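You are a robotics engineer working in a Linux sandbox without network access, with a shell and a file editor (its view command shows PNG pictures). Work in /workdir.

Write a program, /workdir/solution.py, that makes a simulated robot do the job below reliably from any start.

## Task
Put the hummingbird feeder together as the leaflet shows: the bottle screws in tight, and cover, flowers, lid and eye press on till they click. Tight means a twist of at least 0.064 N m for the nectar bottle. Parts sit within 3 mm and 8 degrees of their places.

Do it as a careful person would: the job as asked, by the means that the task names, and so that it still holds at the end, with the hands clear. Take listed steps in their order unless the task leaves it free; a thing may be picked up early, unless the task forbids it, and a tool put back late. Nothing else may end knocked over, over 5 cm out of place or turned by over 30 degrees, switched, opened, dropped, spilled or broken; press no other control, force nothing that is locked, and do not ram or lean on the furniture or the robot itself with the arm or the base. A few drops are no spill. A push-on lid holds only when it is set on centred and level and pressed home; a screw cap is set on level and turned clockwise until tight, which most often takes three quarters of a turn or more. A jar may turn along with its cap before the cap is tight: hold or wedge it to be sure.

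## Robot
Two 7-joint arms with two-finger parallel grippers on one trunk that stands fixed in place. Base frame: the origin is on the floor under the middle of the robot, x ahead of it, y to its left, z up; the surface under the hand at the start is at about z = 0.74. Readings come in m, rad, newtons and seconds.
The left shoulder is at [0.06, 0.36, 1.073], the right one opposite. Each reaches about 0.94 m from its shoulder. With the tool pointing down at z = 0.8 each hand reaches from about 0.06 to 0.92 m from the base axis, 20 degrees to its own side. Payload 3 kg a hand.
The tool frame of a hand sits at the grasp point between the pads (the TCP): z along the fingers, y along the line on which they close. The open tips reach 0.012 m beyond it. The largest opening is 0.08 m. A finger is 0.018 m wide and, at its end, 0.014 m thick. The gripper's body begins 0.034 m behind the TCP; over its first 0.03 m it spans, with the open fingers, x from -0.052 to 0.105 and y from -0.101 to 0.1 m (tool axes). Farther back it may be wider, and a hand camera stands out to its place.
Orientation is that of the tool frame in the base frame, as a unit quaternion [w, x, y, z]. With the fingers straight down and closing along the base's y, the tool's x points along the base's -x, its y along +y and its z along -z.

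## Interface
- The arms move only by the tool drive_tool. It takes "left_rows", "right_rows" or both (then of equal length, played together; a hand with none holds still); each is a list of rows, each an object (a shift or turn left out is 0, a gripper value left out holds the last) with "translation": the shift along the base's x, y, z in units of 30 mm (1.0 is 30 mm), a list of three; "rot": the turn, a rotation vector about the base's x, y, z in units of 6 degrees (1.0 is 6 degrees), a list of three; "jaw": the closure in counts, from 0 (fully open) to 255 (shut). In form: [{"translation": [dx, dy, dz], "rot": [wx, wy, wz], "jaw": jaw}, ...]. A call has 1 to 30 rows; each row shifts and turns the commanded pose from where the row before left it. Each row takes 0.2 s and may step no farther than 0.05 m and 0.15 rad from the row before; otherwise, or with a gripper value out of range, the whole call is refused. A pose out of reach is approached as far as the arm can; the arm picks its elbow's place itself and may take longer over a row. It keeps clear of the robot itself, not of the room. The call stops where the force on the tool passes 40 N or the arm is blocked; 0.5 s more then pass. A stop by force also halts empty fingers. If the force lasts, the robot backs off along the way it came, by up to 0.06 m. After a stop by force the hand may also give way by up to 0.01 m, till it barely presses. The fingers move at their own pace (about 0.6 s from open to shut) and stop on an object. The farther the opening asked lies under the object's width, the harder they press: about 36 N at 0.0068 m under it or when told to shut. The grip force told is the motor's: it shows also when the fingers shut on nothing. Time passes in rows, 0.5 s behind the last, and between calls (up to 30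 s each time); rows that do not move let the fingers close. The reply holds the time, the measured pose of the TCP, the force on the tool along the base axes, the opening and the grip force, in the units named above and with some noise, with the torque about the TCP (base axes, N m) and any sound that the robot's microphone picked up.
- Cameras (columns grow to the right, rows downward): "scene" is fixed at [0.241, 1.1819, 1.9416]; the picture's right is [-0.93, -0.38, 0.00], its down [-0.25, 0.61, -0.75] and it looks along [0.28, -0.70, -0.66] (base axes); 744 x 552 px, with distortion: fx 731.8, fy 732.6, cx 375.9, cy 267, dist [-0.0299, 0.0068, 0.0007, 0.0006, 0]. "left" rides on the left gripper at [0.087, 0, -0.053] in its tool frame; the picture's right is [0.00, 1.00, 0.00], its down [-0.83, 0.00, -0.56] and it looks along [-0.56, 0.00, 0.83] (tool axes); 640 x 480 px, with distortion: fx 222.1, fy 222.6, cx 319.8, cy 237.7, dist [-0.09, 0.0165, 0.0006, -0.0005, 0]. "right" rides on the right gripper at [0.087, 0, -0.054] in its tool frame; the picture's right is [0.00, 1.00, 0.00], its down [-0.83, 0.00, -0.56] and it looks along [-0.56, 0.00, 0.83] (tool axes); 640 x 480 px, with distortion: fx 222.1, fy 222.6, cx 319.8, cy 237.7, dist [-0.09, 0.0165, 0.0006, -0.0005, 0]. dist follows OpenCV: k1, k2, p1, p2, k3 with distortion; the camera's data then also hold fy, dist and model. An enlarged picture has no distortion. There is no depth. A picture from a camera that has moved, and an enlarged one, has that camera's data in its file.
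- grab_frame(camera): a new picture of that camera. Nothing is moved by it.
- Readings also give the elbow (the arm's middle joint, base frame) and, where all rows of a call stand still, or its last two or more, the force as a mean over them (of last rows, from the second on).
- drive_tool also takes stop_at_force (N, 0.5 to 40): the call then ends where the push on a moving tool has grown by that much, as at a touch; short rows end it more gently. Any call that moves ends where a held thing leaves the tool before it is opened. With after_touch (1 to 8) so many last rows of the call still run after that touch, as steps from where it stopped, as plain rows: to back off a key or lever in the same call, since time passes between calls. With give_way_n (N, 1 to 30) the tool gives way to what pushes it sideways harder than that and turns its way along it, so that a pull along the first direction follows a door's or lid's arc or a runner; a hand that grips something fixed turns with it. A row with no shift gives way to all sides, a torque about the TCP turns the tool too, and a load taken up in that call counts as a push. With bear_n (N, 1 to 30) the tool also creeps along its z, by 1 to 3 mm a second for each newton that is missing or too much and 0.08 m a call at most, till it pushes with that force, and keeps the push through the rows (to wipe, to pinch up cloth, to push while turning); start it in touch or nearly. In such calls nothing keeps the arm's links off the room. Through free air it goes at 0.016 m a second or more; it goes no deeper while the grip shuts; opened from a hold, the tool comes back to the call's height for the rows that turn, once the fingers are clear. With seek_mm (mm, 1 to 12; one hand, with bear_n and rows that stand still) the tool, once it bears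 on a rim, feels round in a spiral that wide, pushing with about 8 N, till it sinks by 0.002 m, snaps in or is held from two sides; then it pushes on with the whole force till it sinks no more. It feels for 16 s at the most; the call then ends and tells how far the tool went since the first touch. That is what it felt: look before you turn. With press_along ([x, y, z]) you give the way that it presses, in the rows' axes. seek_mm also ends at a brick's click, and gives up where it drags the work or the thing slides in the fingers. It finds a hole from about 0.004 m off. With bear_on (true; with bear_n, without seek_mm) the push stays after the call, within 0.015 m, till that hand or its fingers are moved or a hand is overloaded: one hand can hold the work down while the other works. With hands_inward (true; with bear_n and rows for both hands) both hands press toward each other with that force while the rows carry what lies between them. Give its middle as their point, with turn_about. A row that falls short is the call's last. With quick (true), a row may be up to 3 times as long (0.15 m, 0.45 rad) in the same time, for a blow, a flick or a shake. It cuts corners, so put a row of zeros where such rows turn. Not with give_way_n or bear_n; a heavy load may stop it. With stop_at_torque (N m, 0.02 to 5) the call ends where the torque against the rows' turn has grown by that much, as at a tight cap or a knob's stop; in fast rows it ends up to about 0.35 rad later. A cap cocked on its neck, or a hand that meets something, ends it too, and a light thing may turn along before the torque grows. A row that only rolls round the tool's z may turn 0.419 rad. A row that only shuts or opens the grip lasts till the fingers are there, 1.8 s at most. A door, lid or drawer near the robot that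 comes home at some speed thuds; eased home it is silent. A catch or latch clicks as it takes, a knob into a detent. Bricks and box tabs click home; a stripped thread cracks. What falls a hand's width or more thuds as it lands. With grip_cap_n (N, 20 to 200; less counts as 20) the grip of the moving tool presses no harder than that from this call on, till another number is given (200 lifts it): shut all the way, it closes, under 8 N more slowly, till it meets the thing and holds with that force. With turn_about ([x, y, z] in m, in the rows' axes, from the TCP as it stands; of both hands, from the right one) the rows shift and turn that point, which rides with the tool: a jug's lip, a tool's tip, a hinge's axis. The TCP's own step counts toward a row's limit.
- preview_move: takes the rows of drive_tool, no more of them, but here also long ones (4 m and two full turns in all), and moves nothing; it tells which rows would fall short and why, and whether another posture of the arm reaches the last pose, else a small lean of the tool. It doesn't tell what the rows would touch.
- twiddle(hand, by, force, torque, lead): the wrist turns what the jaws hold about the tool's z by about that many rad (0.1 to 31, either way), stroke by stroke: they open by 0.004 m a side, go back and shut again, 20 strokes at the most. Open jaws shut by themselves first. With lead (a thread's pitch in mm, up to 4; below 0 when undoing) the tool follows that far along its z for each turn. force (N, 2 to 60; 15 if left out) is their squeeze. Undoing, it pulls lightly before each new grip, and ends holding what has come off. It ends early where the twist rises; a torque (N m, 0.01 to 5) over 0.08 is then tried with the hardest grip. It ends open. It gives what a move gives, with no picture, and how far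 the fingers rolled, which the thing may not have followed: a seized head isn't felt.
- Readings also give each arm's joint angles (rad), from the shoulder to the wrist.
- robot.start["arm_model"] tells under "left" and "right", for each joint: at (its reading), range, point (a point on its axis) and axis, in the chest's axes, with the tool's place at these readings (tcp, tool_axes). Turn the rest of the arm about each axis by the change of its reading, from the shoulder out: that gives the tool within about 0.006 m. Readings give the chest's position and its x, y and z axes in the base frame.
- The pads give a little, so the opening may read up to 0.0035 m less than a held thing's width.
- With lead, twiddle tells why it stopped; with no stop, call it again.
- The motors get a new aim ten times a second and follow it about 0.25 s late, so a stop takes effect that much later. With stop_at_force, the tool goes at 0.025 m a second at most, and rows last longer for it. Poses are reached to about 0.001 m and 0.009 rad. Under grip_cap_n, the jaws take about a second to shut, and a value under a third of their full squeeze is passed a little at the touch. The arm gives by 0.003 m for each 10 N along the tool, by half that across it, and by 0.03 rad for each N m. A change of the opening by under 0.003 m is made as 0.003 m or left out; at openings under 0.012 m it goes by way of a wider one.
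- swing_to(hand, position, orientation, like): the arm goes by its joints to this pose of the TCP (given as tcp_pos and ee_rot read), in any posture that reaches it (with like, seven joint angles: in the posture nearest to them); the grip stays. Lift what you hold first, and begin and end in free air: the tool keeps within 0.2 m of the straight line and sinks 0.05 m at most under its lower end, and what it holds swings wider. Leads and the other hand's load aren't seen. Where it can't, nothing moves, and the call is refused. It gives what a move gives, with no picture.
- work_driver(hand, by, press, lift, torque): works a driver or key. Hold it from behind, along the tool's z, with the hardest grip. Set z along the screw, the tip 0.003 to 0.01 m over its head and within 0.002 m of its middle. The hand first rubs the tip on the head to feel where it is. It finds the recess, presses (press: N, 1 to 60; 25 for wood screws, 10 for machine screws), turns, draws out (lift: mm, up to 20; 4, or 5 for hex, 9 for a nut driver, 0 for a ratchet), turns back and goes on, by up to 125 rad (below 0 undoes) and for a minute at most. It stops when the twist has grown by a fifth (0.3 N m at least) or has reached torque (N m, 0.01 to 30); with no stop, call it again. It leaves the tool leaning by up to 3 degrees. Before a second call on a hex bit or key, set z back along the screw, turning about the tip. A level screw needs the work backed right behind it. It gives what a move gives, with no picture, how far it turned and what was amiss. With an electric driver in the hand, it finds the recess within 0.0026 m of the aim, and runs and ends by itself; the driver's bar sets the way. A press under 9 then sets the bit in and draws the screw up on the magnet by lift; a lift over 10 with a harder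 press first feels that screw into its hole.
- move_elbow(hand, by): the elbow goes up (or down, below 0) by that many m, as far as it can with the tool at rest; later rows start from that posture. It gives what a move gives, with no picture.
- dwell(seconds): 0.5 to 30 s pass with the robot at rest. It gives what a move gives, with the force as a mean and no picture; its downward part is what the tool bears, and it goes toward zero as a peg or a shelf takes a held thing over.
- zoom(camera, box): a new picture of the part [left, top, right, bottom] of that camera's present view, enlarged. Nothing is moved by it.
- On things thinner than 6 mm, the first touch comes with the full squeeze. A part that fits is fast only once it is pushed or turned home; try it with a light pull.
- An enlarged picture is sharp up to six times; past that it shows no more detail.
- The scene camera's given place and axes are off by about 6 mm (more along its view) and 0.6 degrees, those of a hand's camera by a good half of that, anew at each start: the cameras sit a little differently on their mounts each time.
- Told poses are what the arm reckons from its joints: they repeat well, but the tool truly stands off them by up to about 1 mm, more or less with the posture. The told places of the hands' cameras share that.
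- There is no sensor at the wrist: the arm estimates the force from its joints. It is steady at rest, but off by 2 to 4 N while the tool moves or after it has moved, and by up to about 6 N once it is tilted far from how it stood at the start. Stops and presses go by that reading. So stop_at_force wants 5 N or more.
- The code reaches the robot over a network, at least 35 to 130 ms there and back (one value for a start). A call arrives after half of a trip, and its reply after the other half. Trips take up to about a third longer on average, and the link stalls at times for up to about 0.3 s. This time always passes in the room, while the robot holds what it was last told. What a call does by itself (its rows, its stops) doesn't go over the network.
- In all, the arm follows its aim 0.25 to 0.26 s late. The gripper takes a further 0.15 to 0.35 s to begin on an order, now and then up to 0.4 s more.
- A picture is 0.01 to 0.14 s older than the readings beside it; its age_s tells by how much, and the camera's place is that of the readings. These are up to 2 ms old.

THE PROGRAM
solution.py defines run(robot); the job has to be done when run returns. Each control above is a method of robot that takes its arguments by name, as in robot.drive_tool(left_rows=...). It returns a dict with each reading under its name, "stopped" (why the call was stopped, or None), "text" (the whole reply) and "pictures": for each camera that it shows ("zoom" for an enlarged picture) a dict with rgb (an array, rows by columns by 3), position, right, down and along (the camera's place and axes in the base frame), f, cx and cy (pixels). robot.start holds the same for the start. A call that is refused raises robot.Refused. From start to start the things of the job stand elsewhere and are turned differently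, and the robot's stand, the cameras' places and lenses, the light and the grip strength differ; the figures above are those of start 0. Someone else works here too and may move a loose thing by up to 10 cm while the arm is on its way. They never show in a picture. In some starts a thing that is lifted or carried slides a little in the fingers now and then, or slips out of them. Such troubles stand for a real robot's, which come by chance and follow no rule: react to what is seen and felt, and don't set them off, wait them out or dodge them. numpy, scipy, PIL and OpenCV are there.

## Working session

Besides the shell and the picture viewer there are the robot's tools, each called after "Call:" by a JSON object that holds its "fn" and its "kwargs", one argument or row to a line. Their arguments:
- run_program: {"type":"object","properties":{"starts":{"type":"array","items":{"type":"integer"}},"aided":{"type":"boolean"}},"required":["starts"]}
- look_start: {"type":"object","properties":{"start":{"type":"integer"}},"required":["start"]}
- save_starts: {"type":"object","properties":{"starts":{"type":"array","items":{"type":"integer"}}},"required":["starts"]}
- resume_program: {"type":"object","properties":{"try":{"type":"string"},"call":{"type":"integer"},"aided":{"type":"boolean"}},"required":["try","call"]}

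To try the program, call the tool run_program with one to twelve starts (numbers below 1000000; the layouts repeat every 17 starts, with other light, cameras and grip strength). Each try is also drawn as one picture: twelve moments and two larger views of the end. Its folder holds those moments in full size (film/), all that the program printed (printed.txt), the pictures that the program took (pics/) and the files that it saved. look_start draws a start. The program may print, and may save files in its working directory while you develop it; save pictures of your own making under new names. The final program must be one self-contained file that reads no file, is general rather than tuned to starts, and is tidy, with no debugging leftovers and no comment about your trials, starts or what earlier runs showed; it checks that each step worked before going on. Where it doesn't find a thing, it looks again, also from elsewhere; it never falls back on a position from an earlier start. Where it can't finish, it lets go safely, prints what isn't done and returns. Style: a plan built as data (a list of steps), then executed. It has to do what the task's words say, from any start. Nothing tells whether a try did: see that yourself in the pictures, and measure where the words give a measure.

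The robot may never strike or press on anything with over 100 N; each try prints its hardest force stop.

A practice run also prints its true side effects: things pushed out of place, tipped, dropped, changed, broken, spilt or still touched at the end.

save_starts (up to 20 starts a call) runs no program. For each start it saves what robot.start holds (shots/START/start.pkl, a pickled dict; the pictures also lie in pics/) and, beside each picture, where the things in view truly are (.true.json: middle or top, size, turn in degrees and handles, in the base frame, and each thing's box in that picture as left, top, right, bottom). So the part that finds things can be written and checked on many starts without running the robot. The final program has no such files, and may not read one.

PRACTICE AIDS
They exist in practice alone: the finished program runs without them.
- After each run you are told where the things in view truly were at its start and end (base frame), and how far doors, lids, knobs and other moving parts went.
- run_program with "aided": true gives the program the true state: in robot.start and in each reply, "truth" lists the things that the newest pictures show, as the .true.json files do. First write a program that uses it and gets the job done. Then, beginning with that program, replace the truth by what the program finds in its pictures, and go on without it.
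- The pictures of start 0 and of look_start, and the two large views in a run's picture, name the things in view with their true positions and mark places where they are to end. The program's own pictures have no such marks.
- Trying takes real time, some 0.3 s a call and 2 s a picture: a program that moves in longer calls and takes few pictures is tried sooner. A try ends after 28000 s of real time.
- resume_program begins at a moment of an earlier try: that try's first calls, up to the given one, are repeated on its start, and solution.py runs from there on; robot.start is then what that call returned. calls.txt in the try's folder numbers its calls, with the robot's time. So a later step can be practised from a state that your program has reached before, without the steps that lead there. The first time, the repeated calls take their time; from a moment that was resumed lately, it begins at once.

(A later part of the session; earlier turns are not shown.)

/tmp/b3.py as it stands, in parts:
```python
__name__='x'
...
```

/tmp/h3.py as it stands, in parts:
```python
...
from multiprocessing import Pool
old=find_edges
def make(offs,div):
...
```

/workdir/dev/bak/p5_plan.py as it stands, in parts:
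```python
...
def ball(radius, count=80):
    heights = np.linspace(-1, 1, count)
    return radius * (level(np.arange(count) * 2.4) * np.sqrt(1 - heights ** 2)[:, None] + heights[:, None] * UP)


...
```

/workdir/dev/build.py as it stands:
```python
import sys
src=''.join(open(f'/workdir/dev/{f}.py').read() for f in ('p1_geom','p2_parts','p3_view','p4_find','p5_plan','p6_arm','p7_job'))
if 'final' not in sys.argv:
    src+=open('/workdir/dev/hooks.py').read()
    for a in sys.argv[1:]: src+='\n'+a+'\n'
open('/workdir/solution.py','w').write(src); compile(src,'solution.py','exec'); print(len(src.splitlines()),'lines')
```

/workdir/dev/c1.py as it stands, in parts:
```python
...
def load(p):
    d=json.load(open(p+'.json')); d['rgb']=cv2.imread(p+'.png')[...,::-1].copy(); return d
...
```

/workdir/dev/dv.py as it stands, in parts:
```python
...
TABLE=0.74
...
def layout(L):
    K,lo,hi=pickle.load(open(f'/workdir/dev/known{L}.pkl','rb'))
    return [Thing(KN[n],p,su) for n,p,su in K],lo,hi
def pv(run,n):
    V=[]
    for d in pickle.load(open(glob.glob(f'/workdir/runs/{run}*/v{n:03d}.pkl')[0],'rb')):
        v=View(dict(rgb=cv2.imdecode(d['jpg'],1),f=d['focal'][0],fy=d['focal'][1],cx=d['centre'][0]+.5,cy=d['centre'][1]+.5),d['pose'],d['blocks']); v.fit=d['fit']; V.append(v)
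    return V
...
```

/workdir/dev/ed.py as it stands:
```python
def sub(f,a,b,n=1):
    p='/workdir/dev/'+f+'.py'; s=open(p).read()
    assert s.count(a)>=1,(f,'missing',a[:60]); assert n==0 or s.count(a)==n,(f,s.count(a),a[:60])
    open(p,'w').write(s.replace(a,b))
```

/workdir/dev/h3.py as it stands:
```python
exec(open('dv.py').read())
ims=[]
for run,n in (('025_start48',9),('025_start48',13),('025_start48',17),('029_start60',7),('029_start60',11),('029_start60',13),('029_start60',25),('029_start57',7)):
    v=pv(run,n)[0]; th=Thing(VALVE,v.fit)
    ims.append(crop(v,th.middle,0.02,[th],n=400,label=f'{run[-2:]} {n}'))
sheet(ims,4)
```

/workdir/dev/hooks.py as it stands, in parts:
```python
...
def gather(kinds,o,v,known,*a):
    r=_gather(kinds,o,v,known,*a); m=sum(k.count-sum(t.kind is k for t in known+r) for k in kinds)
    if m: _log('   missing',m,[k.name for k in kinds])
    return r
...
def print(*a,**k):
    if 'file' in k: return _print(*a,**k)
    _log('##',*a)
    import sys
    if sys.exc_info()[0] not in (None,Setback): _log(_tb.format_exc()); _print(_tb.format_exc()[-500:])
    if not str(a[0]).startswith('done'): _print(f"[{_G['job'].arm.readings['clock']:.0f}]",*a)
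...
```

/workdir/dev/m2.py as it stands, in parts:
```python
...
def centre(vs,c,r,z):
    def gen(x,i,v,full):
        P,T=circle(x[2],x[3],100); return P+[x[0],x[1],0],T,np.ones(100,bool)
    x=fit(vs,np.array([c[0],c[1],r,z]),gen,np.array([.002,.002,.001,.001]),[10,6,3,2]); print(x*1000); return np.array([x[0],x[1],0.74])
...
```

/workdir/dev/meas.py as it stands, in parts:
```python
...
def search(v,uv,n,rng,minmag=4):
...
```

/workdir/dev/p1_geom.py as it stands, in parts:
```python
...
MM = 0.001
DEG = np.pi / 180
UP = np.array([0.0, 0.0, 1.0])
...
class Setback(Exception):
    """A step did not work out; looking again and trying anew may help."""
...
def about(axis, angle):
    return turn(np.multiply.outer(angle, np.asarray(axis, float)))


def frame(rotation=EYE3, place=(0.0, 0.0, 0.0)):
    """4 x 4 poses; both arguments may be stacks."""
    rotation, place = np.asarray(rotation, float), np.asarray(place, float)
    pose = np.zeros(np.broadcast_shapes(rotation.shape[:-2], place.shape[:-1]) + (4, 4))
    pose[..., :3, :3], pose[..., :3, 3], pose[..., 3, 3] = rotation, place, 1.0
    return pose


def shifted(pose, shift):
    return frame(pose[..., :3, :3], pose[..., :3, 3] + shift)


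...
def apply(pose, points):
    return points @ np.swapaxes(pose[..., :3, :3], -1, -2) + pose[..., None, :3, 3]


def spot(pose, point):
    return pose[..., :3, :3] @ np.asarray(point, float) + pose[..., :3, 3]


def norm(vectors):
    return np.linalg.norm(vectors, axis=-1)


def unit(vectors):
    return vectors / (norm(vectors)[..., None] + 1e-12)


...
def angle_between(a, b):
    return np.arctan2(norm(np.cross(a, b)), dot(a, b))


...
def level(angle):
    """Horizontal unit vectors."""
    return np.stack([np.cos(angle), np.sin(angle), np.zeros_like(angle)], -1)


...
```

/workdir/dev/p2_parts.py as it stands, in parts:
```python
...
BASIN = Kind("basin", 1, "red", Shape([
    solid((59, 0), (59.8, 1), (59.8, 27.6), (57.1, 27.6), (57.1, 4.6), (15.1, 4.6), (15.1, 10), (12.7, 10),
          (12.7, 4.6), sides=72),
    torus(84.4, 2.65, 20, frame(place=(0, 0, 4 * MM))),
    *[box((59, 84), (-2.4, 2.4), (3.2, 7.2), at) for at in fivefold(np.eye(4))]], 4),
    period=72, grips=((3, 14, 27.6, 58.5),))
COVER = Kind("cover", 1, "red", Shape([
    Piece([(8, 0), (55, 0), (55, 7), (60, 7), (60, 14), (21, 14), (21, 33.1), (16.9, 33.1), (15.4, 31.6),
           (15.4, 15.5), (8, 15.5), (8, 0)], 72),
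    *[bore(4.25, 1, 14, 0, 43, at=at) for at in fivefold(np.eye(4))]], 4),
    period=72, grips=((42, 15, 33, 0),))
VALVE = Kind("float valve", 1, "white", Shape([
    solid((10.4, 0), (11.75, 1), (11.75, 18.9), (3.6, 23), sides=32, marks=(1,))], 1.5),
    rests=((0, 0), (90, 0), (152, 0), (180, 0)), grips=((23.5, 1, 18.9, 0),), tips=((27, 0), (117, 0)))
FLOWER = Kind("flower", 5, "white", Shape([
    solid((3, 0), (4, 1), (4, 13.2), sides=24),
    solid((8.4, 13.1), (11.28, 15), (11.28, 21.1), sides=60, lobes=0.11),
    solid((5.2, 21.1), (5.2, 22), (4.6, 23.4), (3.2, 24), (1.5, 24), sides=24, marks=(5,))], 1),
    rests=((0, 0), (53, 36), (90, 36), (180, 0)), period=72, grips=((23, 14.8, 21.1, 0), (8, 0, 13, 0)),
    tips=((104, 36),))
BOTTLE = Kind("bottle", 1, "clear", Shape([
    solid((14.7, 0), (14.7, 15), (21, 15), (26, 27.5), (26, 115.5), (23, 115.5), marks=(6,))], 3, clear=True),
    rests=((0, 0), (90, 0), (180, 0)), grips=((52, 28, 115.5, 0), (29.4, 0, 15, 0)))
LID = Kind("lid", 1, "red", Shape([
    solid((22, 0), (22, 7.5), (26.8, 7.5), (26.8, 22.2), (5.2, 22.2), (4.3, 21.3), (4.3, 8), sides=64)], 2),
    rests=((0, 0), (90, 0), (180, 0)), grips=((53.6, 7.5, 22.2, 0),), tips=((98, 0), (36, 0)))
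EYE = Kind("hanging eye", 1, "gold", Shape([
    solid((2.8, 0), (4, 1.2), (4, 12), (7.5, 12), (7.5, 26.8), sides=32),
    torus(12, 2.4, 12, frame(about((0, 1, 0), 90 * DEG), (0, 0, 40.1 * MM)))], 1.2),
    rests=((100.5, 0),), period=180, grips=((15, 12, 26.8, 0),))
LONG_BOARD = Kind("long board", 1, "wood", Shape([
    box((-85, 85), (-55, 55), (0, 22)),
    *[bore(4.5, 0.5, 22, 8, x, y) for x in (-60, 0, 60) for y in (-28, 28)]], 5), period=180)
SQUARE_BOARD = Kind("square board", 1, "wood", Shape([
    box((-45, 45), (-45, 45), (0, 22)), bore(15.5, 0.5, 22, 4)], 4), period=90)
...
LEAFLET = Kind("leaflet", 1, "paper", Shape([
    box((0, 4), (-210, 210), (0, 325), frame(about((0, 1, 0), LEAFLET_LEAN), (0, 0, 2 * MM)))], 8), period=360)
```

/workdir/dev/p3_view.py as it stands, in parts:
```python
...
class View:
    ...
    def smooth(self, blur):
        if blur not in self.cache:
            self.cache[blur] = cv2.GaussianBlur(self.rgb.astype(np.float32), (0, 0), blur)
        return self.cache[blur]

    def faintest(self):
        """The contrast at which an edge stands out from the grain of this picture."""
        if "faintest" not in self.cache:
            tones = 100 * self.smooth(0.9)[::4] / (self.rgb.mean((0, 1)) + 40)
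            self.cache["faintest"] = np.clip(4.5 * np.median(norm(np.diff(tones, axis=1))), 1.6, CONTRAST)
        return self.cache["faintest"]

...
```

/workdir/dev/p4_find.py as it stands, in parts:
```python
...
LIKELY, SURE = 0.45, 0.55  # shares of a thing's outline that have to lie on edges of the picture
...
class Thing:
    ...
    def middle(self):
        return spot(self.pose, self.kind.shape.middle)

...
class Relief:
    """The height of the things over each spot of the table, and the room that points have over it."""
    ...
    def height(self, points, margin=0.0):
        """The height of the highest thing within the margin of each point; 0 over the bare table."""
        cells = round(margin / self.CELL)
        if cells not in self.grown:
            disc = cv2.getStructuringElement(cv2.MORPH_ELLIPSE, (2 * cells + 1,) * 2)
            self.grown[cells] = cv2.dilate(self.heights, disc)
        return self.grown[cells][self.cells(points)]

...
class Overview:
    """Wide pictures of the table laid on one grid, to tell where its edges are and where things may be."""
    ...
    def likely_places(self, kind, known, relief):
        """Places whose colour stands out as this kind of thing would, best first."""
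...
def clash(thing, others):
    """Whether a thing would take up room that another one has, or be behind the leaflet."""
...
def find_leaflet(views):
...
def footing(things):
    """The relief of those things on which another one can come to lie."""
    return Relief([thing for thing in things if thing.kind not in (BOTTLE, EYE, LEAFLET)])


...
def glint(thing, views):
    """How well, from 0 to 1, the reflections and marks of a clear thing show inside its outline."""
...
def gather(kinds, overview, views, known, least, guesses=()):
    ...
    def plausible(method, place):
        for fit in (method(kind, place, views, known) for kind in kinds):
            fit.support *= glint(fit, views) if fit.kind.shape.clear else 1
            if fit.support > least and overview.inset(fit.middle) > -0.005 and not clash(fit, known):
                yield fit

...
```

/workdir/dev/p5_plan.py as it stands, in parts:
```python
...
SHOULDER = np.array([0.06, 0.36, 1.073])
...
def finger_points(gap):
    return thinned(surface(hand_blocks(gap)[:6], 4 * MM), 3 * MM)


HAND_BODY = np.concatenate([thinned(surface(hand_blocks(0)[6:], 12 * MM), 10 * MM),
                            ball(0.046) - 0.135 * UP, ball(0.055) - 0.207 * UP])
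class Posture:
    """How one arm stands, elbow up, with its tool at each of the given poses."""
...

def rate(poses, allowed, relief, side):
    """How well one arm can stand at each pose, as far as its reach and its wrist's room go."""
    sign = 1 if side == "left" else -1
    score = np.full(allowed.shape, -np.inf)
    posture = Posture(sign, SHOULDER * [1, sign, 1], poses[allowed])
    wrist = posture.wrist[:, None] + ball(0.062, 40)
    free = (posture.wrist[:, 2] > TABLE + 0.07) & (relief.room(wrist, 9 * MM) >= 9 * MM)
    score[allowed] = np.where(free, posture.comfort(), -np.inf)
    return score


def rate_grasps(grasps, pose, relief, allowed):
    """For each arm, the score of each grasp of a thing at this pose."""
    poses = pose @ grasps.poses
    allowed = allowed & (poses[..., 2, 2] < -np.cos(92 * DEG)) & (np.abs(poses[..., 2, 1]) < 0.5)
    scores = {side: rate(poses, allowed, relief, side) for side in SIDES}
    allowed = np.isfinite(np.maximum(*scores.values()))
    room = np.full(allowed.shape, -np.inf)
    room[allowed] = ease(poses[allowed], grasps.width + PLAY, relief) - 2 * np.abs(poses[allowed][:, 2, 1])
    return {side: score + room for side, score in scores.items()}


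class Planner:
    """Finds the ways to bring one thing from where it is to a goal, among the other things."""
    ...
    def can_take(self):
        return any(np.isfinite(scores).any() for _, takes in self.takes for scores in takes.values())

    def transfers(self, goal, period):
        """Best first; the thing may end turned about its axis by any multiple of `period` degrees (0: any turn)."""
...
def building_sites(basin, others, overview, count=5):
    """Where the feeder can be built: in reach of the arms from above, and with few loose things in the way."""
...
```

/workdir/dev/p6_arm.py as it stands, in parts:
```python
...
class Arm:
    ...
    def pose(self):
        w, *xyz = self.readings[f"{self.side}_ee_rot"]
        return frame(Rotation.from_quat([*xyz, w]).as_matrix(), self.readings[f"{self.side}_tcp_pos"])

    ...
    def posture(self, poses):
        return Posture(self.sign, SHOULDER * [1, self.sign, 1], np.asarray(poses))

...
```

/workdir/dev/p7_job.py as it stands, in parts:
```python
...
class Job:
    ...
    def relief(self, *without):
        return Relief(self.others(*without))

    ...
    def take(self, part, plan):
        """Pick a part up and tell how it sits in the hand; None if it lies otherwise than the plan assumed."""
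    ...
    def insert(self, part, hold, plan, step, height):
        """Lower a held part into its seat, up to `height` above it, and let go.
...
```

```bash
cd /workdir; awk '{t=substr($0,2,6)+0} t>395 && t<500' runs/051_start117/log.txt | cut -c1-230 | head -24; echo ...; awk '{t=substr($0,2,6)+0} t>640 && t<740' runs/051_start117/log.txt | cut -c1-260 | head -22; echo; grep found runs/051_start116/log.txt | grep -o "('bottle[^)]*)[^)]*)"; grep -B3 -A1 "setback" runs/051_start116/log.txt | cut -c1-200
```

```text
[ 396.3]    ! drive_tool left  heard snap p (0.6723 0.1441 0.7993) F (-3.2 1.0 14.6) gap 0.0
[ 397.1]    push 7N/1@0.4 11N/1@0.2 15N/3@99.3 2N/0@99.6 clicked True
[ 397.9]    #47 locate cover n=13 sup=0.73 d=(-0.6 1.0 0.2) at=(0.6372 0.1192 0.7767) tilt=0.1 yaw=108
[ 397.9]    #48 locate flower n=9 sup=0.84 d=(0.0 0.6 0.2) at=(0.6719 0.1453 0.7753) tilt=0.1 yaw=36
[ 397.9] ## done: press flower 5 into the cover
[ 406.1] take bottle at (0.825 -0.257 0.766) tilt 90 right score 8.5 tilts (-18 72) w=0.052000000000000005 goal (0.637 0.119 0.784) 0
[ 410.4]    #49 locate bottle n=1 sup=0.40 d=(0.7 1.2 -2.2) at=(0.8252 -0.2557 0.7647) tilt=88.9 yaw=-176
[ 410.4]    #50 locate bottle n=68 sup=0.41 d=(-3.1 -18.0 -0.5) at=(0.8245 -0.2563 0.7658) tilt=89.7 yaw=160
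[ 410.4] ## setback: the bottle is not where it was
[ 414.1] survey
[ 466.0]   found [('basin', '(0.637 0.119)', 0, 0.82), ('bottle', '(0.825 -0.257)', 90, 0.54)]
[ 466.0]   truth []
[ 499.8] take bottle at (0.825 -0.257 0.766) tilt 90 right score 8.5 tilts (-18 72) w=0.052000000000000005 goal (0.637 0.119 0.785) 0
...
[ 640.2]    #72 locate cover n=13 sup=0.69 d=(-2.2 -1.0 0.7) at=(0.6364 0.1189 0.7772) tilt=0.1 yaw=133
[ 640.2]    #73 locate bottle n=1 sup=0.70 d=(-0.1 -0.1 0.4) at=(0.6364 0.1189 0.8370) tilt=0.1 yaw=134
[ 640.2] ## done: screw the bottle in tight
[ 649.8] take lid at (0.826 0.130 0.752) tilt 0 left score 9.3 tilts (18 18) w=0.0536 goal (0.636 0.119 0.887) 0
[ 654.3]    #74 locate lid n=1 sup=0.91 d=(-0.1 -1.2 1.1) at=(0.8261 0.1293 0.7522) tilt=0.3 yaw=0
[ 654.3]    #75 locate lid n=32 sup=0.91 d=(-11.2 -1.2 -25.7) at=(0.8261 0.1293 0.7522) tilt=0.2 yaw=-1
[ 660.8]    ! drive_tool left the arm was blocked (forearm on something out heard None p (0.8245 0.1240 0.7924) F (0.1 1.4 -0.1) gap 0.0698
[ 662.5]    ! drive_tool left the arm was blocked (forearm on something out heard None p (0.8277 0.1229 0.7929) F (0.1 0.9 -1.0) gap 0.0698
[ 662.5]    feel short=25.2 (4.5 -6.0 24.0) F (0.1 0.9 -1.0)
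[ 662.5] ## setback: the fingers met something on their way to the lid
[ 665.5] survey
[ 707.2]   found [('basin', '(0.645 0.116)', 0, 0.82), ('lid', '(0.826 0.131)', 0, 0.88)]
[ 707.2]   truth []
[ 707.2] take lid at (0.826 0.131 0.752) tilt 0 left score 9.1 tilts (9 9) w=0.0536 goal (0.645 0.116 0.887) 0
[ 724.9]    #76 locate lid n=1 sup=0.90 d=(-0.4 -1.0 1.1) at=(0.8261 0.1296 0.7523) tilt=0.2 yaw=0
[ 724.9]    #77 locate lid n=32 sup=0.90 d=(-11.4 -0.9 -25.6) at=(0.8261 0.1296 0.7523) tilt=0.1 yaw=1
[ 729.8]    settle left (0.7 0.8 0.1) 0.43
[ 731.4]    feel short=0.6 (-0.3 -0.5 0.1) F (0.5 -0.6 0.3)
[ 733.0]    hold (-5.9 0.0 26.8) gap 0.0522

('bottle', '(0.823 -0.217)', 94, 0.53)
('bottle', '(0.859 -0.033)', 90, 0.51)
[ 375.6] take bottle at (0.823 -0.217 0.787) tilt 94 right score 8.5 tilts (-32 63) w=0.052000000000000005 goal (0.689 -0.025 0.785) 0
[ 384.3]    #49 locate bottle n=1 sup=0.25 d=(-3.9 3.1 0.4) at=(0.8179 -0.2135 0.7877) tilt=94.1 yaw=95
[ 384.3]    #50 locate bottle n=68 sup=0.27 d=(-0.6 3.4 1.3) at=(0.8223 -0.2151 0.7889) tilt=90.0 yaw=-6
[ 384.3] ## setback: the bottle is not where it was
[ 387.8] survey
```

```bash
cd /workdir; grep -l "blocked" runs/*/log.txt | wc -l; grep -h "blocked" runs/0[2345]*/log.txt /dev/null -H | cut -c1-170 | head -20; awk '$2>652 && $2<664' runs/051_start117/calls.txt; cat > solution.py <<'E'
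import pickle
def run(robot):
    s=robot.start
    print(s['left_joint angles'],s['left_elbow'],s['left_tcp_pos'],s['left_ee_rot'],s.get('text','')[:300])
    import numpy as np
    from PIL import Image
    Image.fromarray(robot.grab_frame(camera='scene')['pictures']['scene']['rgb']).save('scene_a.png')
E
```

```text
1
runs/051_start117/log.txt:[ 660.8]    ! drive_tool left the arm was blocked (forearm on something out heard None p (0.8245 0.1240 0.7924) F (0.1 1.4 -0.1) gap 0.0698
runs/051_start117/log.txt:[ 662.5]    ! drive_tool left the arm was blocked (forearm on something out heard None p (0.8277 0.1229 0.7929) F (0.1 0.9 -1.0) gap 0.0698
416 654.3 s drive_tool
417 654.4 s zoom
418 656.0 s drive_tool
419 657.0 s drive_tool
420 657.8 s drive_tool
421 658.5 s drive_tool
422 659.4 s drive_tool
423 660.8 s drive_tool
424 662.5 s drive_tool
425 663.5 s drive_tool
```

Call:
{"fn": "resume_program", "kwargs": {
  "try": "051_start117",
  "call": 423
}}

```text
start 117: the program ran to its end; ended at 661 s after 1 calls; force stops 0; side effects: feeder bottle is still touched; picture: runs/052_start117/film.png
truly, at the start (base frame, m): feeder basin middle [0.634, 0.12, 0.754], turned 178.0 degrees; float valve middle [0.677, 0.405, 0.751], turned 37.0 degrees; feeder cover middle [0.766, 0.294, 0.757], turned 88.0 degrees; feeder flower middle [0.611, -0.029, 0.752], turned 47.0 degrees; feeder flower middle [0.689, -0.281, 0.752], turned -99.0 degrees; feeder flower middle [0.562, -0.176, 0.752], turned 152.0 degrees; feeder flower middle [0.856, 0.049, 0.752], turned -164.0 degrees; feeder flower middle [0.576, -0.271, 0.752], turned 172.0 degrees; nectar bottle middle [0.825, -0.257, 0.766], turned -18.0 degrees; bottle lid middle [0.826, 0.13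, 0.751], turned -39.0 degrees; hanging eye middle [0.733, -0.034, 0.747], turned -144.0 degrees; parts board middle [0.67, -0.155, 0.751], turned -90.0 degrees; parts board middle [0.82, -0.125, 0.751], turned -90.0 degrees
truly, at the end (base frame, m): feeder basin middle [0.639, 0.119, 0.754], turned 131.0 degrees; float valve middle [0.64, 0.119, 0.756], turned -26.0 degrees; feeder cover middle [0.64, 0.119, 0.778], turned -13.0 degrees; feeder flower middle [0.661, 0.156, 0.776], turned 5.0 degrees; feeder flower middle [0.644, 0.076, 0.775], turned -67.0 degrees; feeder flower middle [0.6, 0.102, 0.776], turned 150.0 degrees; feeder flower middle [0.611, 0.151, 0.776], turned -66.0 degrees; feeder flower middle [0.682, 0.11, 0.775], turned -67.0 degrees; nectar bottle middle [0.64, 0.118, 0.837], turned 97.0 degrees; bottle lid middle [0.826, 0.13, 0.751], turned -39.0 degrees; hanging eye middle [0.733, -0.034, 0.747], turned -144.0 degrees; leaflet middle [1.055, 0.227, 0.873], turned -92.0 degrees; parts board middle [0.82, -0.125, 0.751], turned -90.0 degrees; parts board middle [0.67, -0.155, 0.751], turned -90.0 degrees
[0.201, 1.058, 0.154, 1.241, -0.478, 0.585, -2.346] [0.3669, 0.2848, 1.1571] [0.8246, 0.1241, 0.7924] [-0.008, 0.982, 0.086, 0.166] clock: 660.8
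left_tcp_pos: [0.8246, 0.1241, 0.7924]
left_ee_rot: [-0.008, 0.982, 0.086, 0.166]
left_wrist_force: [0.1, 1.4, -0.1]
left_ft_torque: [-0.15, 0.11, -0.16]
left_finger_gap: 0.0698
left_grip_force: 0.1
left_joint angles: [0.201, 1.058, 0.154, 1.241, -0.478, 0.585, -2.346]
left_elbow: [0.36
```

```bash
cd /workdir; ls runs/052_start117; python - <<'E'
import pickle,glob,numpy as np
s=pickle.load(open(sorted(glob.glob('shots/*/start.pkl'))[0],'rb'))
m=s['arm_model']
for side in ('left','right'):
    print(side); 
    for k,v in m[side].items() if isinstance(m[side],dict) else enumerate(m[side]): print(' ',k,v)
E
```

```text
calls.txt
film
film.png
pics
printed.txt
scene_a.png
solution.py
left
  at [0.23195, -0.24662, 0.12514, 2.45341, 0.03805, 0.93445, 0.32969]
  range [[-2.86234, 2.86234], [-1.72788, 1.72788], [-2.86234, 2.86234], [0.10472, 3.03687], [-2.86234, 2.86234], [-0.57596, 3.12414], [-3.64774, 2.07694]]
  point [[0.06, 0.36, 0.0], [0.06, 0.36, 0.0], [-0.0151, 0.3777, 0.3064], [0.0598, 0.3495, 0.3264], [0.397, 0.2304, 0.1641], [0.397, 0.2304, 0.1641], [0.4802, 0.2018, 0.057]]
  axis [[0.0, 0.0, -1.0], [0.2298, 0.9732, 0.0], [0.2376, -0.0561, -0.9697], [0.3458, 0.9378, 0.0305], [-0.7601, 0.2609, 0.5952], [0.3247, 0.9458, 0.0], [0.0011, -0.0003, 1.0]]
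  slides [False, False, False, False, False, False, False]
  tcp [0.4801, 0.2019, -0.043]
  tool_axes [[-1.0, 0.0009, 0.0011], [0.0009, 1.0, 0.0003], [-0.0011, 0.0003, -1.0]]
right
  at [0.08692, -0.03054, 0.06266, 2.13611, 0.00279, 1.03533, 0.14905]
  range [[-2.86234, 2.86234], [-1.72788, 1.72788], [-2.86234, 2.86234], [0.10472, 3.03687], [-2.86234, 2.86234], [-0.57596, 3.12414], [-3.64774, 2.07694]]
  point [[0.06, -0.36, 0.0], [0.06, -0.36, 0.0], [0.0504, -0.3608, 0.3159], [0.1319, -0.3485, 0.3184], [0.5002, -0.2933, 0.1937], [0.5002, -0.2933, 0.1937], [0.5873, -0.2803, 0.0867]]
  axis [[0.0, 0.0, 1.0], [-0.0868, 0.9962, 0.0], [-0.0304, -0.0027, 0.9995], [-0.1489, 0.9888, -0.0019], [0.8509, 0.1272, -0.5096], [-0.1475, 0.9891, 0.0005], [0.0006, 0.0006, -1.0]]
  slides [False, False, False, False, False, False, False]
  tcp [0.5874, -0.2802, -0.0133]
  tool_axes [[-1.0, 0.0009, -0.0006], [0.0009, 1.0, 0.0006], [0.0006, 0.0006, -1.0]]
```

View /workdir/runs/052_start117/scene_a.png

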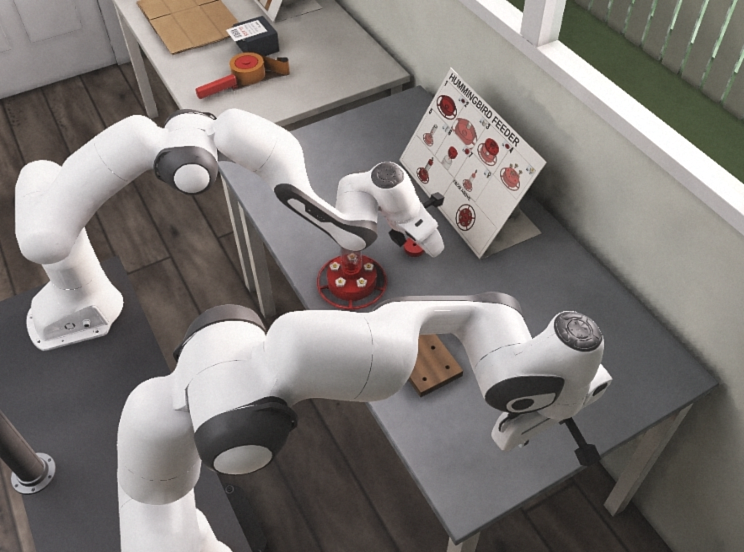

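```bash
cd /workdir/dev; cat > /tmp/h5.py <<'E'
exec(open('/workdir/dev/dv.py').read())
import re
s=pickle.load(open(sorted(glob.glob('/workdir/shots/*/start.pkl'))[0],'rb')); M=s['arm_model']
def fk(side,q):
    m=M[side]; T=np.eye(4); out=[]
    for p,a,q0,qi in zip(m['point'],m['axis'],m['at'],q):
        p,a=np.array(p),unit(np.array(a)); out.append((spot(T,p)+[0,0,1.073],T[:3,:3]@a))
        R=about(a,qi-q0); T=T@frame(R,p-R@p)
    return out,shifted(T@frame(np.array(m['tool_axes']).T,m['tcp']),UP*1.073)
J,tool=fk('left',[0.201, 1.058, 0.154, 1.241, -0.478, 0.585, -2.346])
print(tool[:3,3],tool[:3,2]); w,a6=J[5]; print('wrist',w,'axis6',a6,'axis5',J[4][1])
P=Posture(1,SHOULDER,tool[None]); print('model wrist',P.wrist)
rim=np.array([.64,.118,.895])+.026*level(np.arange(36)*10*DEG)
d=rim-w; t=d@a6; r=norm(d-t[:,None]*a6); i=r.argmin(); print('closest rim point: along axis',t[i],'radius',r[i])
for k in range(0,36,3): print(round(t[k],3),round(r[k],3),end=' | ')
# model error of wrist + axis over logged joints
E=[]
for f in glob.glob('/workdir/runs/0[345]*/log.txt'):
    for l in open(f):
        m=re.search(r'joints (.) \((.*?)\)',l)
        if m:
            side={'l':'left','r':'right'}[m.group(1)]; sg=1 if side=='left' else -1
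            J,tool=fk(side,[float(x) for x in m.group(2).split()])
            if tool[2,3]>.95: continue
            P=Posture(sg,SHOULDER*[1,sg,1],tool[None]); hub=tool[:3,3]-.207*tool[:3,2]
            ax=sg*np.cross(tool[:3,2],unit(hub-P.wrist[0])); real=J[5][1]*(-1 if sg==1 else 1)
            E.append((norm(P.wrist[0]-J[5][0]),np.degrees(angle_between(ax,real)),(P.wrist[0]+.085*ax-J[5][0]-.085*real)[2]))
E=np.array(E); print(); print(len(E),np.percentile(E,[5,25,50,75,95],axis=0).round(3))
E
python /tmp/h5.py; grep -n "def ball" -A8 p1_geom.py
```

```text
[0.82402039 0.12300846 0.79195134] [ 0.3244134   0.04172224 -0.9449955 ]
wrist [0.68883428 0.16630635 0.9665028 ] axis6 [0.54607344 0.80745829 0.22319253] axis5 [-0.69702019  0.29006804  0.65576169]
model wrist [[0.6854848  0.16067651 0.96510442]]
closest rim point: along axis -0.10477176592006902 radius 0.04944233299321717
-0.067 0.058 | -0.059 0.06 | -0.056 0.062 | -0.061 0.066 | -0.071 0.068 | -0.083 0.067 | -0.096 0.062 | -0.104 0.055 | -0.107 0.05 | -0.103 0.05 | -0.093 0.053 | -0.08 0.056 | 
32 [[1.5000e-02 9.9440e+00 1.8000e-02]
 [1.8000e-02 1.1516e+01 2.1000e-02]
 [2.1000e-02 1.3454e+01 2.6000e-02]
 [2.7000e-02 1.7698e+01 2.8000e-02]
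 [4.3000e-02 2.8020e+01 3.5000e-02]]
103:def ball(radius, count=80):
104-    """Points spread evenly over a sphere."""
105-    heights = np.linspace(-1, 1, count)
106-    return radius * (level(np.arange(count) * 2.4) * np.sqrt(1 - heights ** 2)[:, None] + heights[:, None] * UP)
107-
108-
109-def thinned(points, spacing):
110-    """One of the points from each cube of this size."""
111-    return points[np.unique(np.floor(points / spacing).astype(int) @ [1, 2 ** 12, 2 ** 24], return_index=True)[1]]
```

```bash
cd /workdir/dev; cat > /tmp/e.py <<'E'
from ed import sub
sub('p5_plan','''                            ball(0.046) - 0.135 * UP, ball(0.055) - 0.207 * UP])
''','''                            ball(0.046) - 0.135 * UP, ball(0.055) - 0.207 * UP])
JOINT = ball(0.06, 50)
''')
sub('p5_plan','''        side = poses[..., :3, 0]
        twist =''','''        self.knuckle = self.wrist + sign * 0.085 * np.cross(along, outward)  # where the forearm bulges inwards
        side = poses[..., :3, 0]
        twist =''')
sub('p5_plan','''    def comfort(self):
''','''    @property
    def bulk(self):
        """Points on the low end of the forearm."""
        return np.concatenate([middle[..., None, :] + JOINT for middle in (self.wrist, self.knuckle)], -2)

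    def comfort(self):
''')
sub('p5_plan','''    """How well one arm can stand at each pose, as far as its reach and its wrist's room go."""''','''    """How well one arm can stand at each pose, as far as its reach and its forearm's room go."""''')
sub('p5_plan','''    wrist = posture.wrist[:, None] + ball(0.062, 40)
    free = (posture.wrist[:, 2] > TABLE + 0.07) & (relief.room(wrist, 9 * MM) >= 9 * MM)
    score[allowed] = np.where(free, posture.comfort(), -np.inf)
''','''    comfort = np.where(np.minimum(posture.wrist, posture.knuckle)[:, 2] > TABLE + 0.07, posture.comfort(), -np.inf)
    possible = np.isfinite(comfort)
    room = relief.room(posture.bulk[possible], 27 * MM)
    comfort[possible] += np.where(room < 9 * MM, -np.inf, room / (27 * MM))
    score[allowed] = comfort
''')
sub('p6_arm','''            points = apply(path, np.concatenate([finger_points(self.gap), HAND_BODY, load]))
''','''            points = np.concatenate([apply(path, np.concatenate([finger_points(self.gap), HAND_BODY, load])),
                                     self.posture(path).bulk], 1)
''')
sub('p7_job','''            raise Setback(f"the fingers have no room at the {part.kind.name}")''','''            raise Setback(f"no hand can get at the {part.kind.name}")''')
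E
cp p5_plan.py /tmp/p5_old.py; PYTHONPATH=. python /tmp/e.py; awk 'length>120' p*.py; python build.py
cat > /tmp/h6.py <<'E'
exec(open('/workdir/dev/dv.py').read())
from multiprocessing import Pool
new_rate=rate
src=open('/tmp/p5_old.py').read(); a=src.index('def rate(poses'); b=src.index('def rate_grasps'); exec(src[a:b].replace('def rate(','def old_rate('))
seats={VALVE:(frame(place=(0,0,.0061)),0),COVER:(frame(place=(0,0,.02)),72),FLOWER:(frame(place=(.043,0,.023)),72),BOTTLE:(frame(place=(0,0,.0442)),0),LID:(frame(place=(0,0,.1462)),0),EYE:(frame(about(UP,90*DEG),(0,0,.162)),36)}
def one(L):
    global rate
    K,lo,hi=layout(L)
    class O:
        low,high=lo,hi
        inset=Overview.inset
    basin=next(t for t in K if t.kind is BASIN)
    site=building_sites(basin,[t for t in K if t is not basin],O())[0]
    basin.pose=frame(place=site); built=[basin]; loose=[t for t in K if t is not basin]; out=[]
    for kind in (VALVE,COVER,FLOWER,BOTTLE,LID,EYE):
        goal=basin.pose@seats[kind][0]
        for part in [t for t in loose if t.kind is kind]:
            R=Relief([t for t in built+loose if t is not part]); r=[]
            for rate in (old_rate,new_rate):
                t0=time.process_time(); P=Planner(part,R); T=P.transfers(goal,seats[kind][1]); r.append((P.can_take(),T,time.process_time()-t0))
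            d=lambda c,T,t:(f"{len(T)} {T[0].side[0]} "+' '.join(f'{np.degrees(angle_between(p[:3,2],-UP)):.0f}' for p in (T[0].take,T[0].put)) if T else f'none({c})')
            if d(*r[0]).split()[1:]!=d(*r[1]).split()[1:] or bool(r[0][1])!=bool(r[1][1]) or r[0][0]!=r[1][0]: out.append(f'{kind.name}: {d(*r[0])} -> {d(*r[1])}')
            tt=(r[0][2],r[1][2])
        loose=[t for t in loose if t.kind is not kind]
        if kind is not FLOWER: built.append(Thing(kind,shifted(goal,-UP*.006*(kind is BOTTLE))))
    return L,out,np.round(tt,1)
cv2.setNumThreads(1)
with Pool(2) as P:
    for r in P.imap(one,range(17)): print(*r,flush=True)
E
time python /tmp/h6.py
```

```text
2328 lines
0 [] [0.7 0.2]
1 [] [0.7 0.1]
2 [] [0.2 0.1]
3 [] [0.1 0.2]
4 [] [0.2 0.1]
5 [] [0.2 0.1]
6 [] [0.2 0.1]
7 [] [0.2 0.1]
8 [] [0.2 0.1]
9 [] [0.2 0.1]
10 [] [0.2 0.1]
11 [] [0.2 0.1]
12 [] [0.1 0.1]
13 [] [0.2 0.1]
14 [] [0.2 0.2]
15 [] [0.2 0.2]
16 [] [0.2 0.2]
real	4m46.243s
user	9m6.166s
sys	0m12.540s
```

```bash
cd /workdir/dev; cat > /tmp/h7.py <<'E'
exec(open('/workdir/dev/dv.py').read())
new_rate=rate
src=open('/tmp/p5_old.py').read(); a=src.index('def rate(poses'); b=src.index('def rate_grasps'); exec(src[a:b].replace('def rate(','def old_rate('))
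K,lo,hi=layout(15)
base=frame(place=(.636,.119,TABLE))
built=[Thing(BASIN,base),Thing(COVER,shifted(base,UP*.02)),Thing(BOTTLE,shifted(base,UP*.0382))]
R=Relief(built+[t for t in K if t.kind in (LEAFLET,LONG_BOARD,SQUARE_BOARD,EYE)])
for x,y in ((.826,.13),(.80,.12),(.85,.14),(.88,.15),(.85,.10),(.85,.06),(.77,.12)):
  lid=Thing(LID,frame(place=(x,y,TABLE))); s=f'{x} {y}'
  for rate in (old_rate,new_rate):
    P=Planner(lid,R); T=P.transfers(shifted(base,UP*.1462),0)
    if not T: s+=f' | none {P.can_take()}'; continue
    t=T[0]; sg=1 if t.side=='left' else -1
    rooms=[R.room(Posture(sg,SHOULDER*[1,sg,1],p[None]).bulk,.027)[0]*1000 for p in (t.take,shifted(t.take,-.025*t.take[:3,2]))]
    s+=f' | {len(T)} {t.side} z={t.take[:3,2].round(2)} room={np.round(rooms)}'
  print(s)
E
python /tmp/h7.py
```

```text
0.826 0.13 | 261 left z=[ 0.29  0.1  -0.95] room=[-1. -1.] | 261 left z=[ 0.14 -0.28 -0.95] room=[27. 27.]
0.8 0.12 | 292 left z=[ 0.15  0.05 -0.99] room=[12. 18.] | 276 left z=[ 0.02 -0.15 -0.99] room=[27. 27.]
0.85 0.14 | 247 left z=[ 0.31 -0.   -0.95] room=[-1.  2.] | 222 left z=[ 0.18 -0.25 -0.95] room=[27. 27.]
0.88 0.15 | 169 left z=[ 0.45 -0.   -0.89] room=[-1. -1.] | 124 left z=[ 0.32 -0.32 -0.89] room=[27. 27.]
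0.85 0.1 | 189 left z=[ 0.31 -0.05 -0.95] room=[ 5. 12.] | 169 left z=[ 0.22 -0.22 -0.95] room=[18. 27.]
0.85 0.06 | 125 left z=[ 0.31 -0.05 -0.95] room=[ 6. 18.] | 133 left z=[ 0.31 -0.   -0.95] room=[ 9. 18.]
0.77 0.12 | 283 left z=[ 0.  0. -1.] room=[18. 27.] | 276 left z=[-0.09 -0.13 -0.99] room=[27. 27.]
```

```bash
cd /workdir/dev; cat >> dv.py <<'E'
def survey_views(run,n=901):
    d=glob.glob(f'/workdir/runs/{run}*')[0]; V=pv(run,n); J={}
    for f in sorted(glob.glob(d+'/pics/*_zoom.json')):
        J[f]=json.load(open(f))
    for v in V:
        c=[(np.abs(v.rgb.astype(int)[::8,::8]-cv2.imread(f[:-4]+'png')[::8,::8,::-1]).mean(),f) for f,j in J.items() if abs(j['f']-v.focal[0])<.11 and abs(j['cx']-.5-v.centre[0])<.11 and abs(j['cy']-.5-v.centre[1])<.11]
        if c and min(c)[0]<6: v.rgb=cv2.imread(min(c)[1][:-4]+'png')[...,::-1].copy()
    return V
E
cat > /tmp/h8.py <<'E'
exec(open('/workdir/dev/dv.py').read())
from multiprocessing import Pool
src=open('/tmp/h3.py').read(); exec(src[src.index('old=find_edges'):src.index('VAR=')])
VAR={'old':old,'3':make((-3,0,3),1.7)}
runs={}
for f in sorted(glob.glob('/workdir/runs/0[345]*/v901.pkl')):
    r=f.split('/')[-2]; runs[int(r.split('start')[1])]=r
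def grain(r):
    V=pv(r,901); return max(V[0].faintest()+0,0)+0 if 0 else np.mean([np.median(norm(np.diff(100*v.smooth(.9)[::4]/(v.rgb.mean((0,1))+40),axis=1))) for v in V[6::3]])
def one(r):
    global find_edges
    s=int(r.split('start')[1]); V=survey_views(r); W=[v for v in V if v.fit==0]; O=Overview(W)
    truth=next(t for t in layout(s%17)[0] if t.kind is BOTTLE)
    known=[find_leaflet(W)]
    for kinds in ([BASIN],[COVER],[LONG_BOARD],[SQUARE_BOARD],[LID],[EYE]): known+=gather(kinds,O,V,known,LIKELY)
    ground=footing(known)
    places=[np.array([*p[:2],max(ground.height(p),TABLE)]) for p in O.likely_places(BOTTLE,known,ground)][:7]
    out={}
    for name,f in VAR.items():
        find_edges=f; C=[]
        for i,p in enumerate(places):
            for m in (fit_resting,fit_propped)[:1+(i<3)]:
                fit=m(BOTTLE,p,V,known); g=glint(fit,V)
                if O.inset(fit.middle)>-.005 and not clash(fit,known):
                    true=norm(fit.middle-truth.middle)<.006 and angle_between(fit.pose[:3,2],truth.pose[:3,2])<.15
                    near=norm(fit.middle-truth.middle)<.04
                    C.append((round(float(fit.support*g),2),'T' if true else 'N' if near else 'F',i,m.__name__[4],round(float(g),2),round(float(fit.middle[2]),3),round(float((ground.height(fit.points)>0).mean()),2)))
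            for v in V: v.cache.clear()
        out[name]=C
    find_edges=old
    return r,out
cv2.setNumThreads(1)
G=sorted(((grain(r),r) for r in runs.values()),reverse=True)
sel=[r for g,r in G[:18]]+[r for g,r in G[-4:]]
if '051_start116' not in sel: sel.insert(0,'051_start116')
ALL={}
with Pool(2) as P:
    for r,out in P.imap(one,sel):
        ALL[r]=out
        print(r,*[f"{n}: T={max([c[0] for c in C if c[1]=='T'],default=0)} N={max([c[0] for c in C if c[1]=='N'],default=0)} F={max([c for c in C if c[1]=='F'],default=0)}" for n,C in out.items()],sep=' | ',flush=True)
pickle.dump(ALL,open('/tmp/h8.pkl','wb'))
E
python /tmp/h8.py > /tmp/h8.txt 2>&1; cat /tmp/h8.txt
```

```text
Still running in the background as job /tmp/bash_jobs.1000/b7e6583f3a1c (pid 23087).
```

```bash
cat /tmp/h8.txt; cat /tmp/bash_jobs.1000/b7e6583f3a1c/rc 2>/dev/null
```

```text
030_start63 | old: T=0.52 N=0 F=(0.35, 'F', 4, 'r', 0.88, 0.788, 0.38) | 3: T=0.59 N=0 F=(0.37, 'F', 4, 'r', 0.88, 0.788, 0.37)
051_start117 | old: T=0.5 N=0 F=(0.36, 'F', 2, 'p', 0.66, 0.787, 0.74) | 3: T=0.57 N=0 F=(0.43, 'F', 2, 'p', 0.66, 0.786, 0.74)
038_start17 | old: T=0.67 N=0 F=(0.42, 'F', 1, 'p', 0.89, 0.787, 0.54) | 3: T=0.74 N=0 F=(0.48, 'F', 1, 'p', 0.89, 0.787, 0.54)
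032_start77 | old: T=0.65 N=0 F=(0.28, 'F', 2, 'p', 0.66, 0.784, 0.5) | 3: T=0.72 N=0 F=(0.39, 'F', 2, 'r', 0.87, 0.787, 0.51)
038_start68 | old: T=0.65 N=0 F=(0.41, 'F', 1, 'p', 0.91, 0.787, 0.52) | 3: T=0.71 N=0 F=(0.49, 'F', 1, 'p', 0.91, 0.785, 0.53)
038_start34 | old: T=0.77 N=0 F=(0.29, 'F', 1, 'p', 0.7, 0.784, 0.5) | 3: T=0.82 N=0 F=(0.33, 'F', 1, 'p', 0.7, 0.784, 0.5)
051_start244 | old: T=0.51 N=0 F=(0.33, 'F', 0, 'r', 1.0, 0.798, 0.0) | 3: T=0.58 N=0 F=(0.37, 'F', 0, 'r', 1.0, 0.798, 0.0)
046_start264 | old: T=0.71 N=0 F=(0.31, 'F', 1, 'r', 0.82, 0.787, 0.51) | 3: T=0.73 N=0 F=(0.33, 'F', 1, 'r', 0.79, 0.787, 0.53)
051_start116 | old: T=0.5 N=0 F=(0.41, 'F', 3, 'r', 0.95, 0.787, 0.56) | 3: T=0.55 N=0 F=(0.49, 'F', 2, 'p', 0.95, 0.781, 0.56)
051_start291 | old: T=0.6 N=0 F=(0.37, 'F', 4, 'r', 0.66, 0.788, 0.4) | 3: T=0.62 N=0 F=(0.44, 'F', 4, 'r', 0.66, 0.788, 0.4)
030_start60 | old: T=0.55 N=0 F=(0.38, 'F', 2, 'p', 0.89, 0.781, 0.55) | 3: T=0.61 N=0 F=(0.4, 'F', 2, 'p', 0.89, 0.78, 0.56)
034_start82 | old: T=0.57 N=0 F=(0.53, 'F', 3, 'r', 0.78, 0.787, 0.4) | 3: T=0.61 N=0 F=(0.53, 'F', 3, 'r', 0.78, 0.787, 0.4)
046_start265 | old: T=0.63 N=0 F=(0.33, 'F', 2, 'p', 0.79, 0.784, 0.52) | 3: T=0.71 N=0 F=(0.37, 'F', 2, 'p', 0.79, 0.781, 0.45)
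051_start79 | old: T=0.62 N=0 F=(0.53, 'F', 2, 'p', 0.83, 0.789, 0.4) | 3: T=0.66 N=0 F=(0.53, 'F', 2, 'p', 0.82, 0.788, 0.41)
047_start242 | old: T=0.68 N=0 F=(0.31, 'F', 3, 'r', 0.83, 0.787, 0.4) | 3: T=0.72 N=0 F=(0.33, 'F', 3, 'r', 0.82, 0.787, 0.4)
038_start85 | old: T=0.64 N=0 F=(0.31, 'F', 2, 'p', 0.7, 0.787, 0.5) | 3: T=0.71 N=0 F=(0.35, 'F', 2, 'p', 0.69, 0.786, 0.51)
038_start51 | old: T=0.76 N=0 F=(0.4, 'F', 1, 'p', 0.86, 0.78, 0.56) | 3: T=0.81 N=0 F=(0.46, 'F', 1, 'p', 0.86, 0.782, 0.55)
035_start73 | old: T=0.71 N=0 F=(0.38, 'F', 1, 'p', 0.86, 0.778, 0.57) | 3: T=0.78 N=0 F=(0.43, 'F', 1, 'p', 0.87, 0.779, 0.57)
031_start75 | old: T=0.7 N=0 F=(0.46, 'F', 2, 'p', 1.0, 0.79, 0.64) | 3: T=0.75 N=0 F=(0.39, 'F', 2, 'p', 0.76, 0.784, 0.69)
035_start90 | old: T=0.75 N=0 F=(0.35, 'F', 2, 'r', 0.77, 0.788, 0.5) | 3: T=0.75 N=0 F=(0.41, 'F', 2, 'r', 0.86, 0.788, 0.58)
031_start76 | old: T=0.77 N=0 F=(0.45, 'F', 2, 'p', 0.74, 0.788, 0.43) | 3: T=0.8 N=0 F=(0.47, 'F', 2, 'p', 0.74, 0.788, 0.43)
```

```bash
cd /workdir/dev; cat > /tmp/e.py <<'E'
from ed import sub
sub('p4_find','''            fit.support *= glint(fit, views) if fit.kind.shape.clear else 1
''','''            if fit.kind.shape.clear:  # the edges of what lies under it would pass for its own
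                fit.support *= glint(fit, views) * (0.88 if (ground.height(fit.points) > 0).mean() > 0.25 else 1)
''')
E
PYTHONPATH=. python /tmp/e.py; awk 'length>120' p*.py; python build.py; cat /tmp/h8.txt | tail -1 | cut -c1-150; kill -- -$(cat /tmp/bash_jobs.1000/b7e6583f3a1c/pid) 2>/dev/null
```

```text
2329 lines
031_start76 | old: T=0.77 N=0 F=(0.45, 'F', 2, 'p', 0.74, 0.788, 0.43) | 3: T=0.8 N=0 F=(0.47, 'F', 2, 'p', 0.74, 0.788, 0.43)
```

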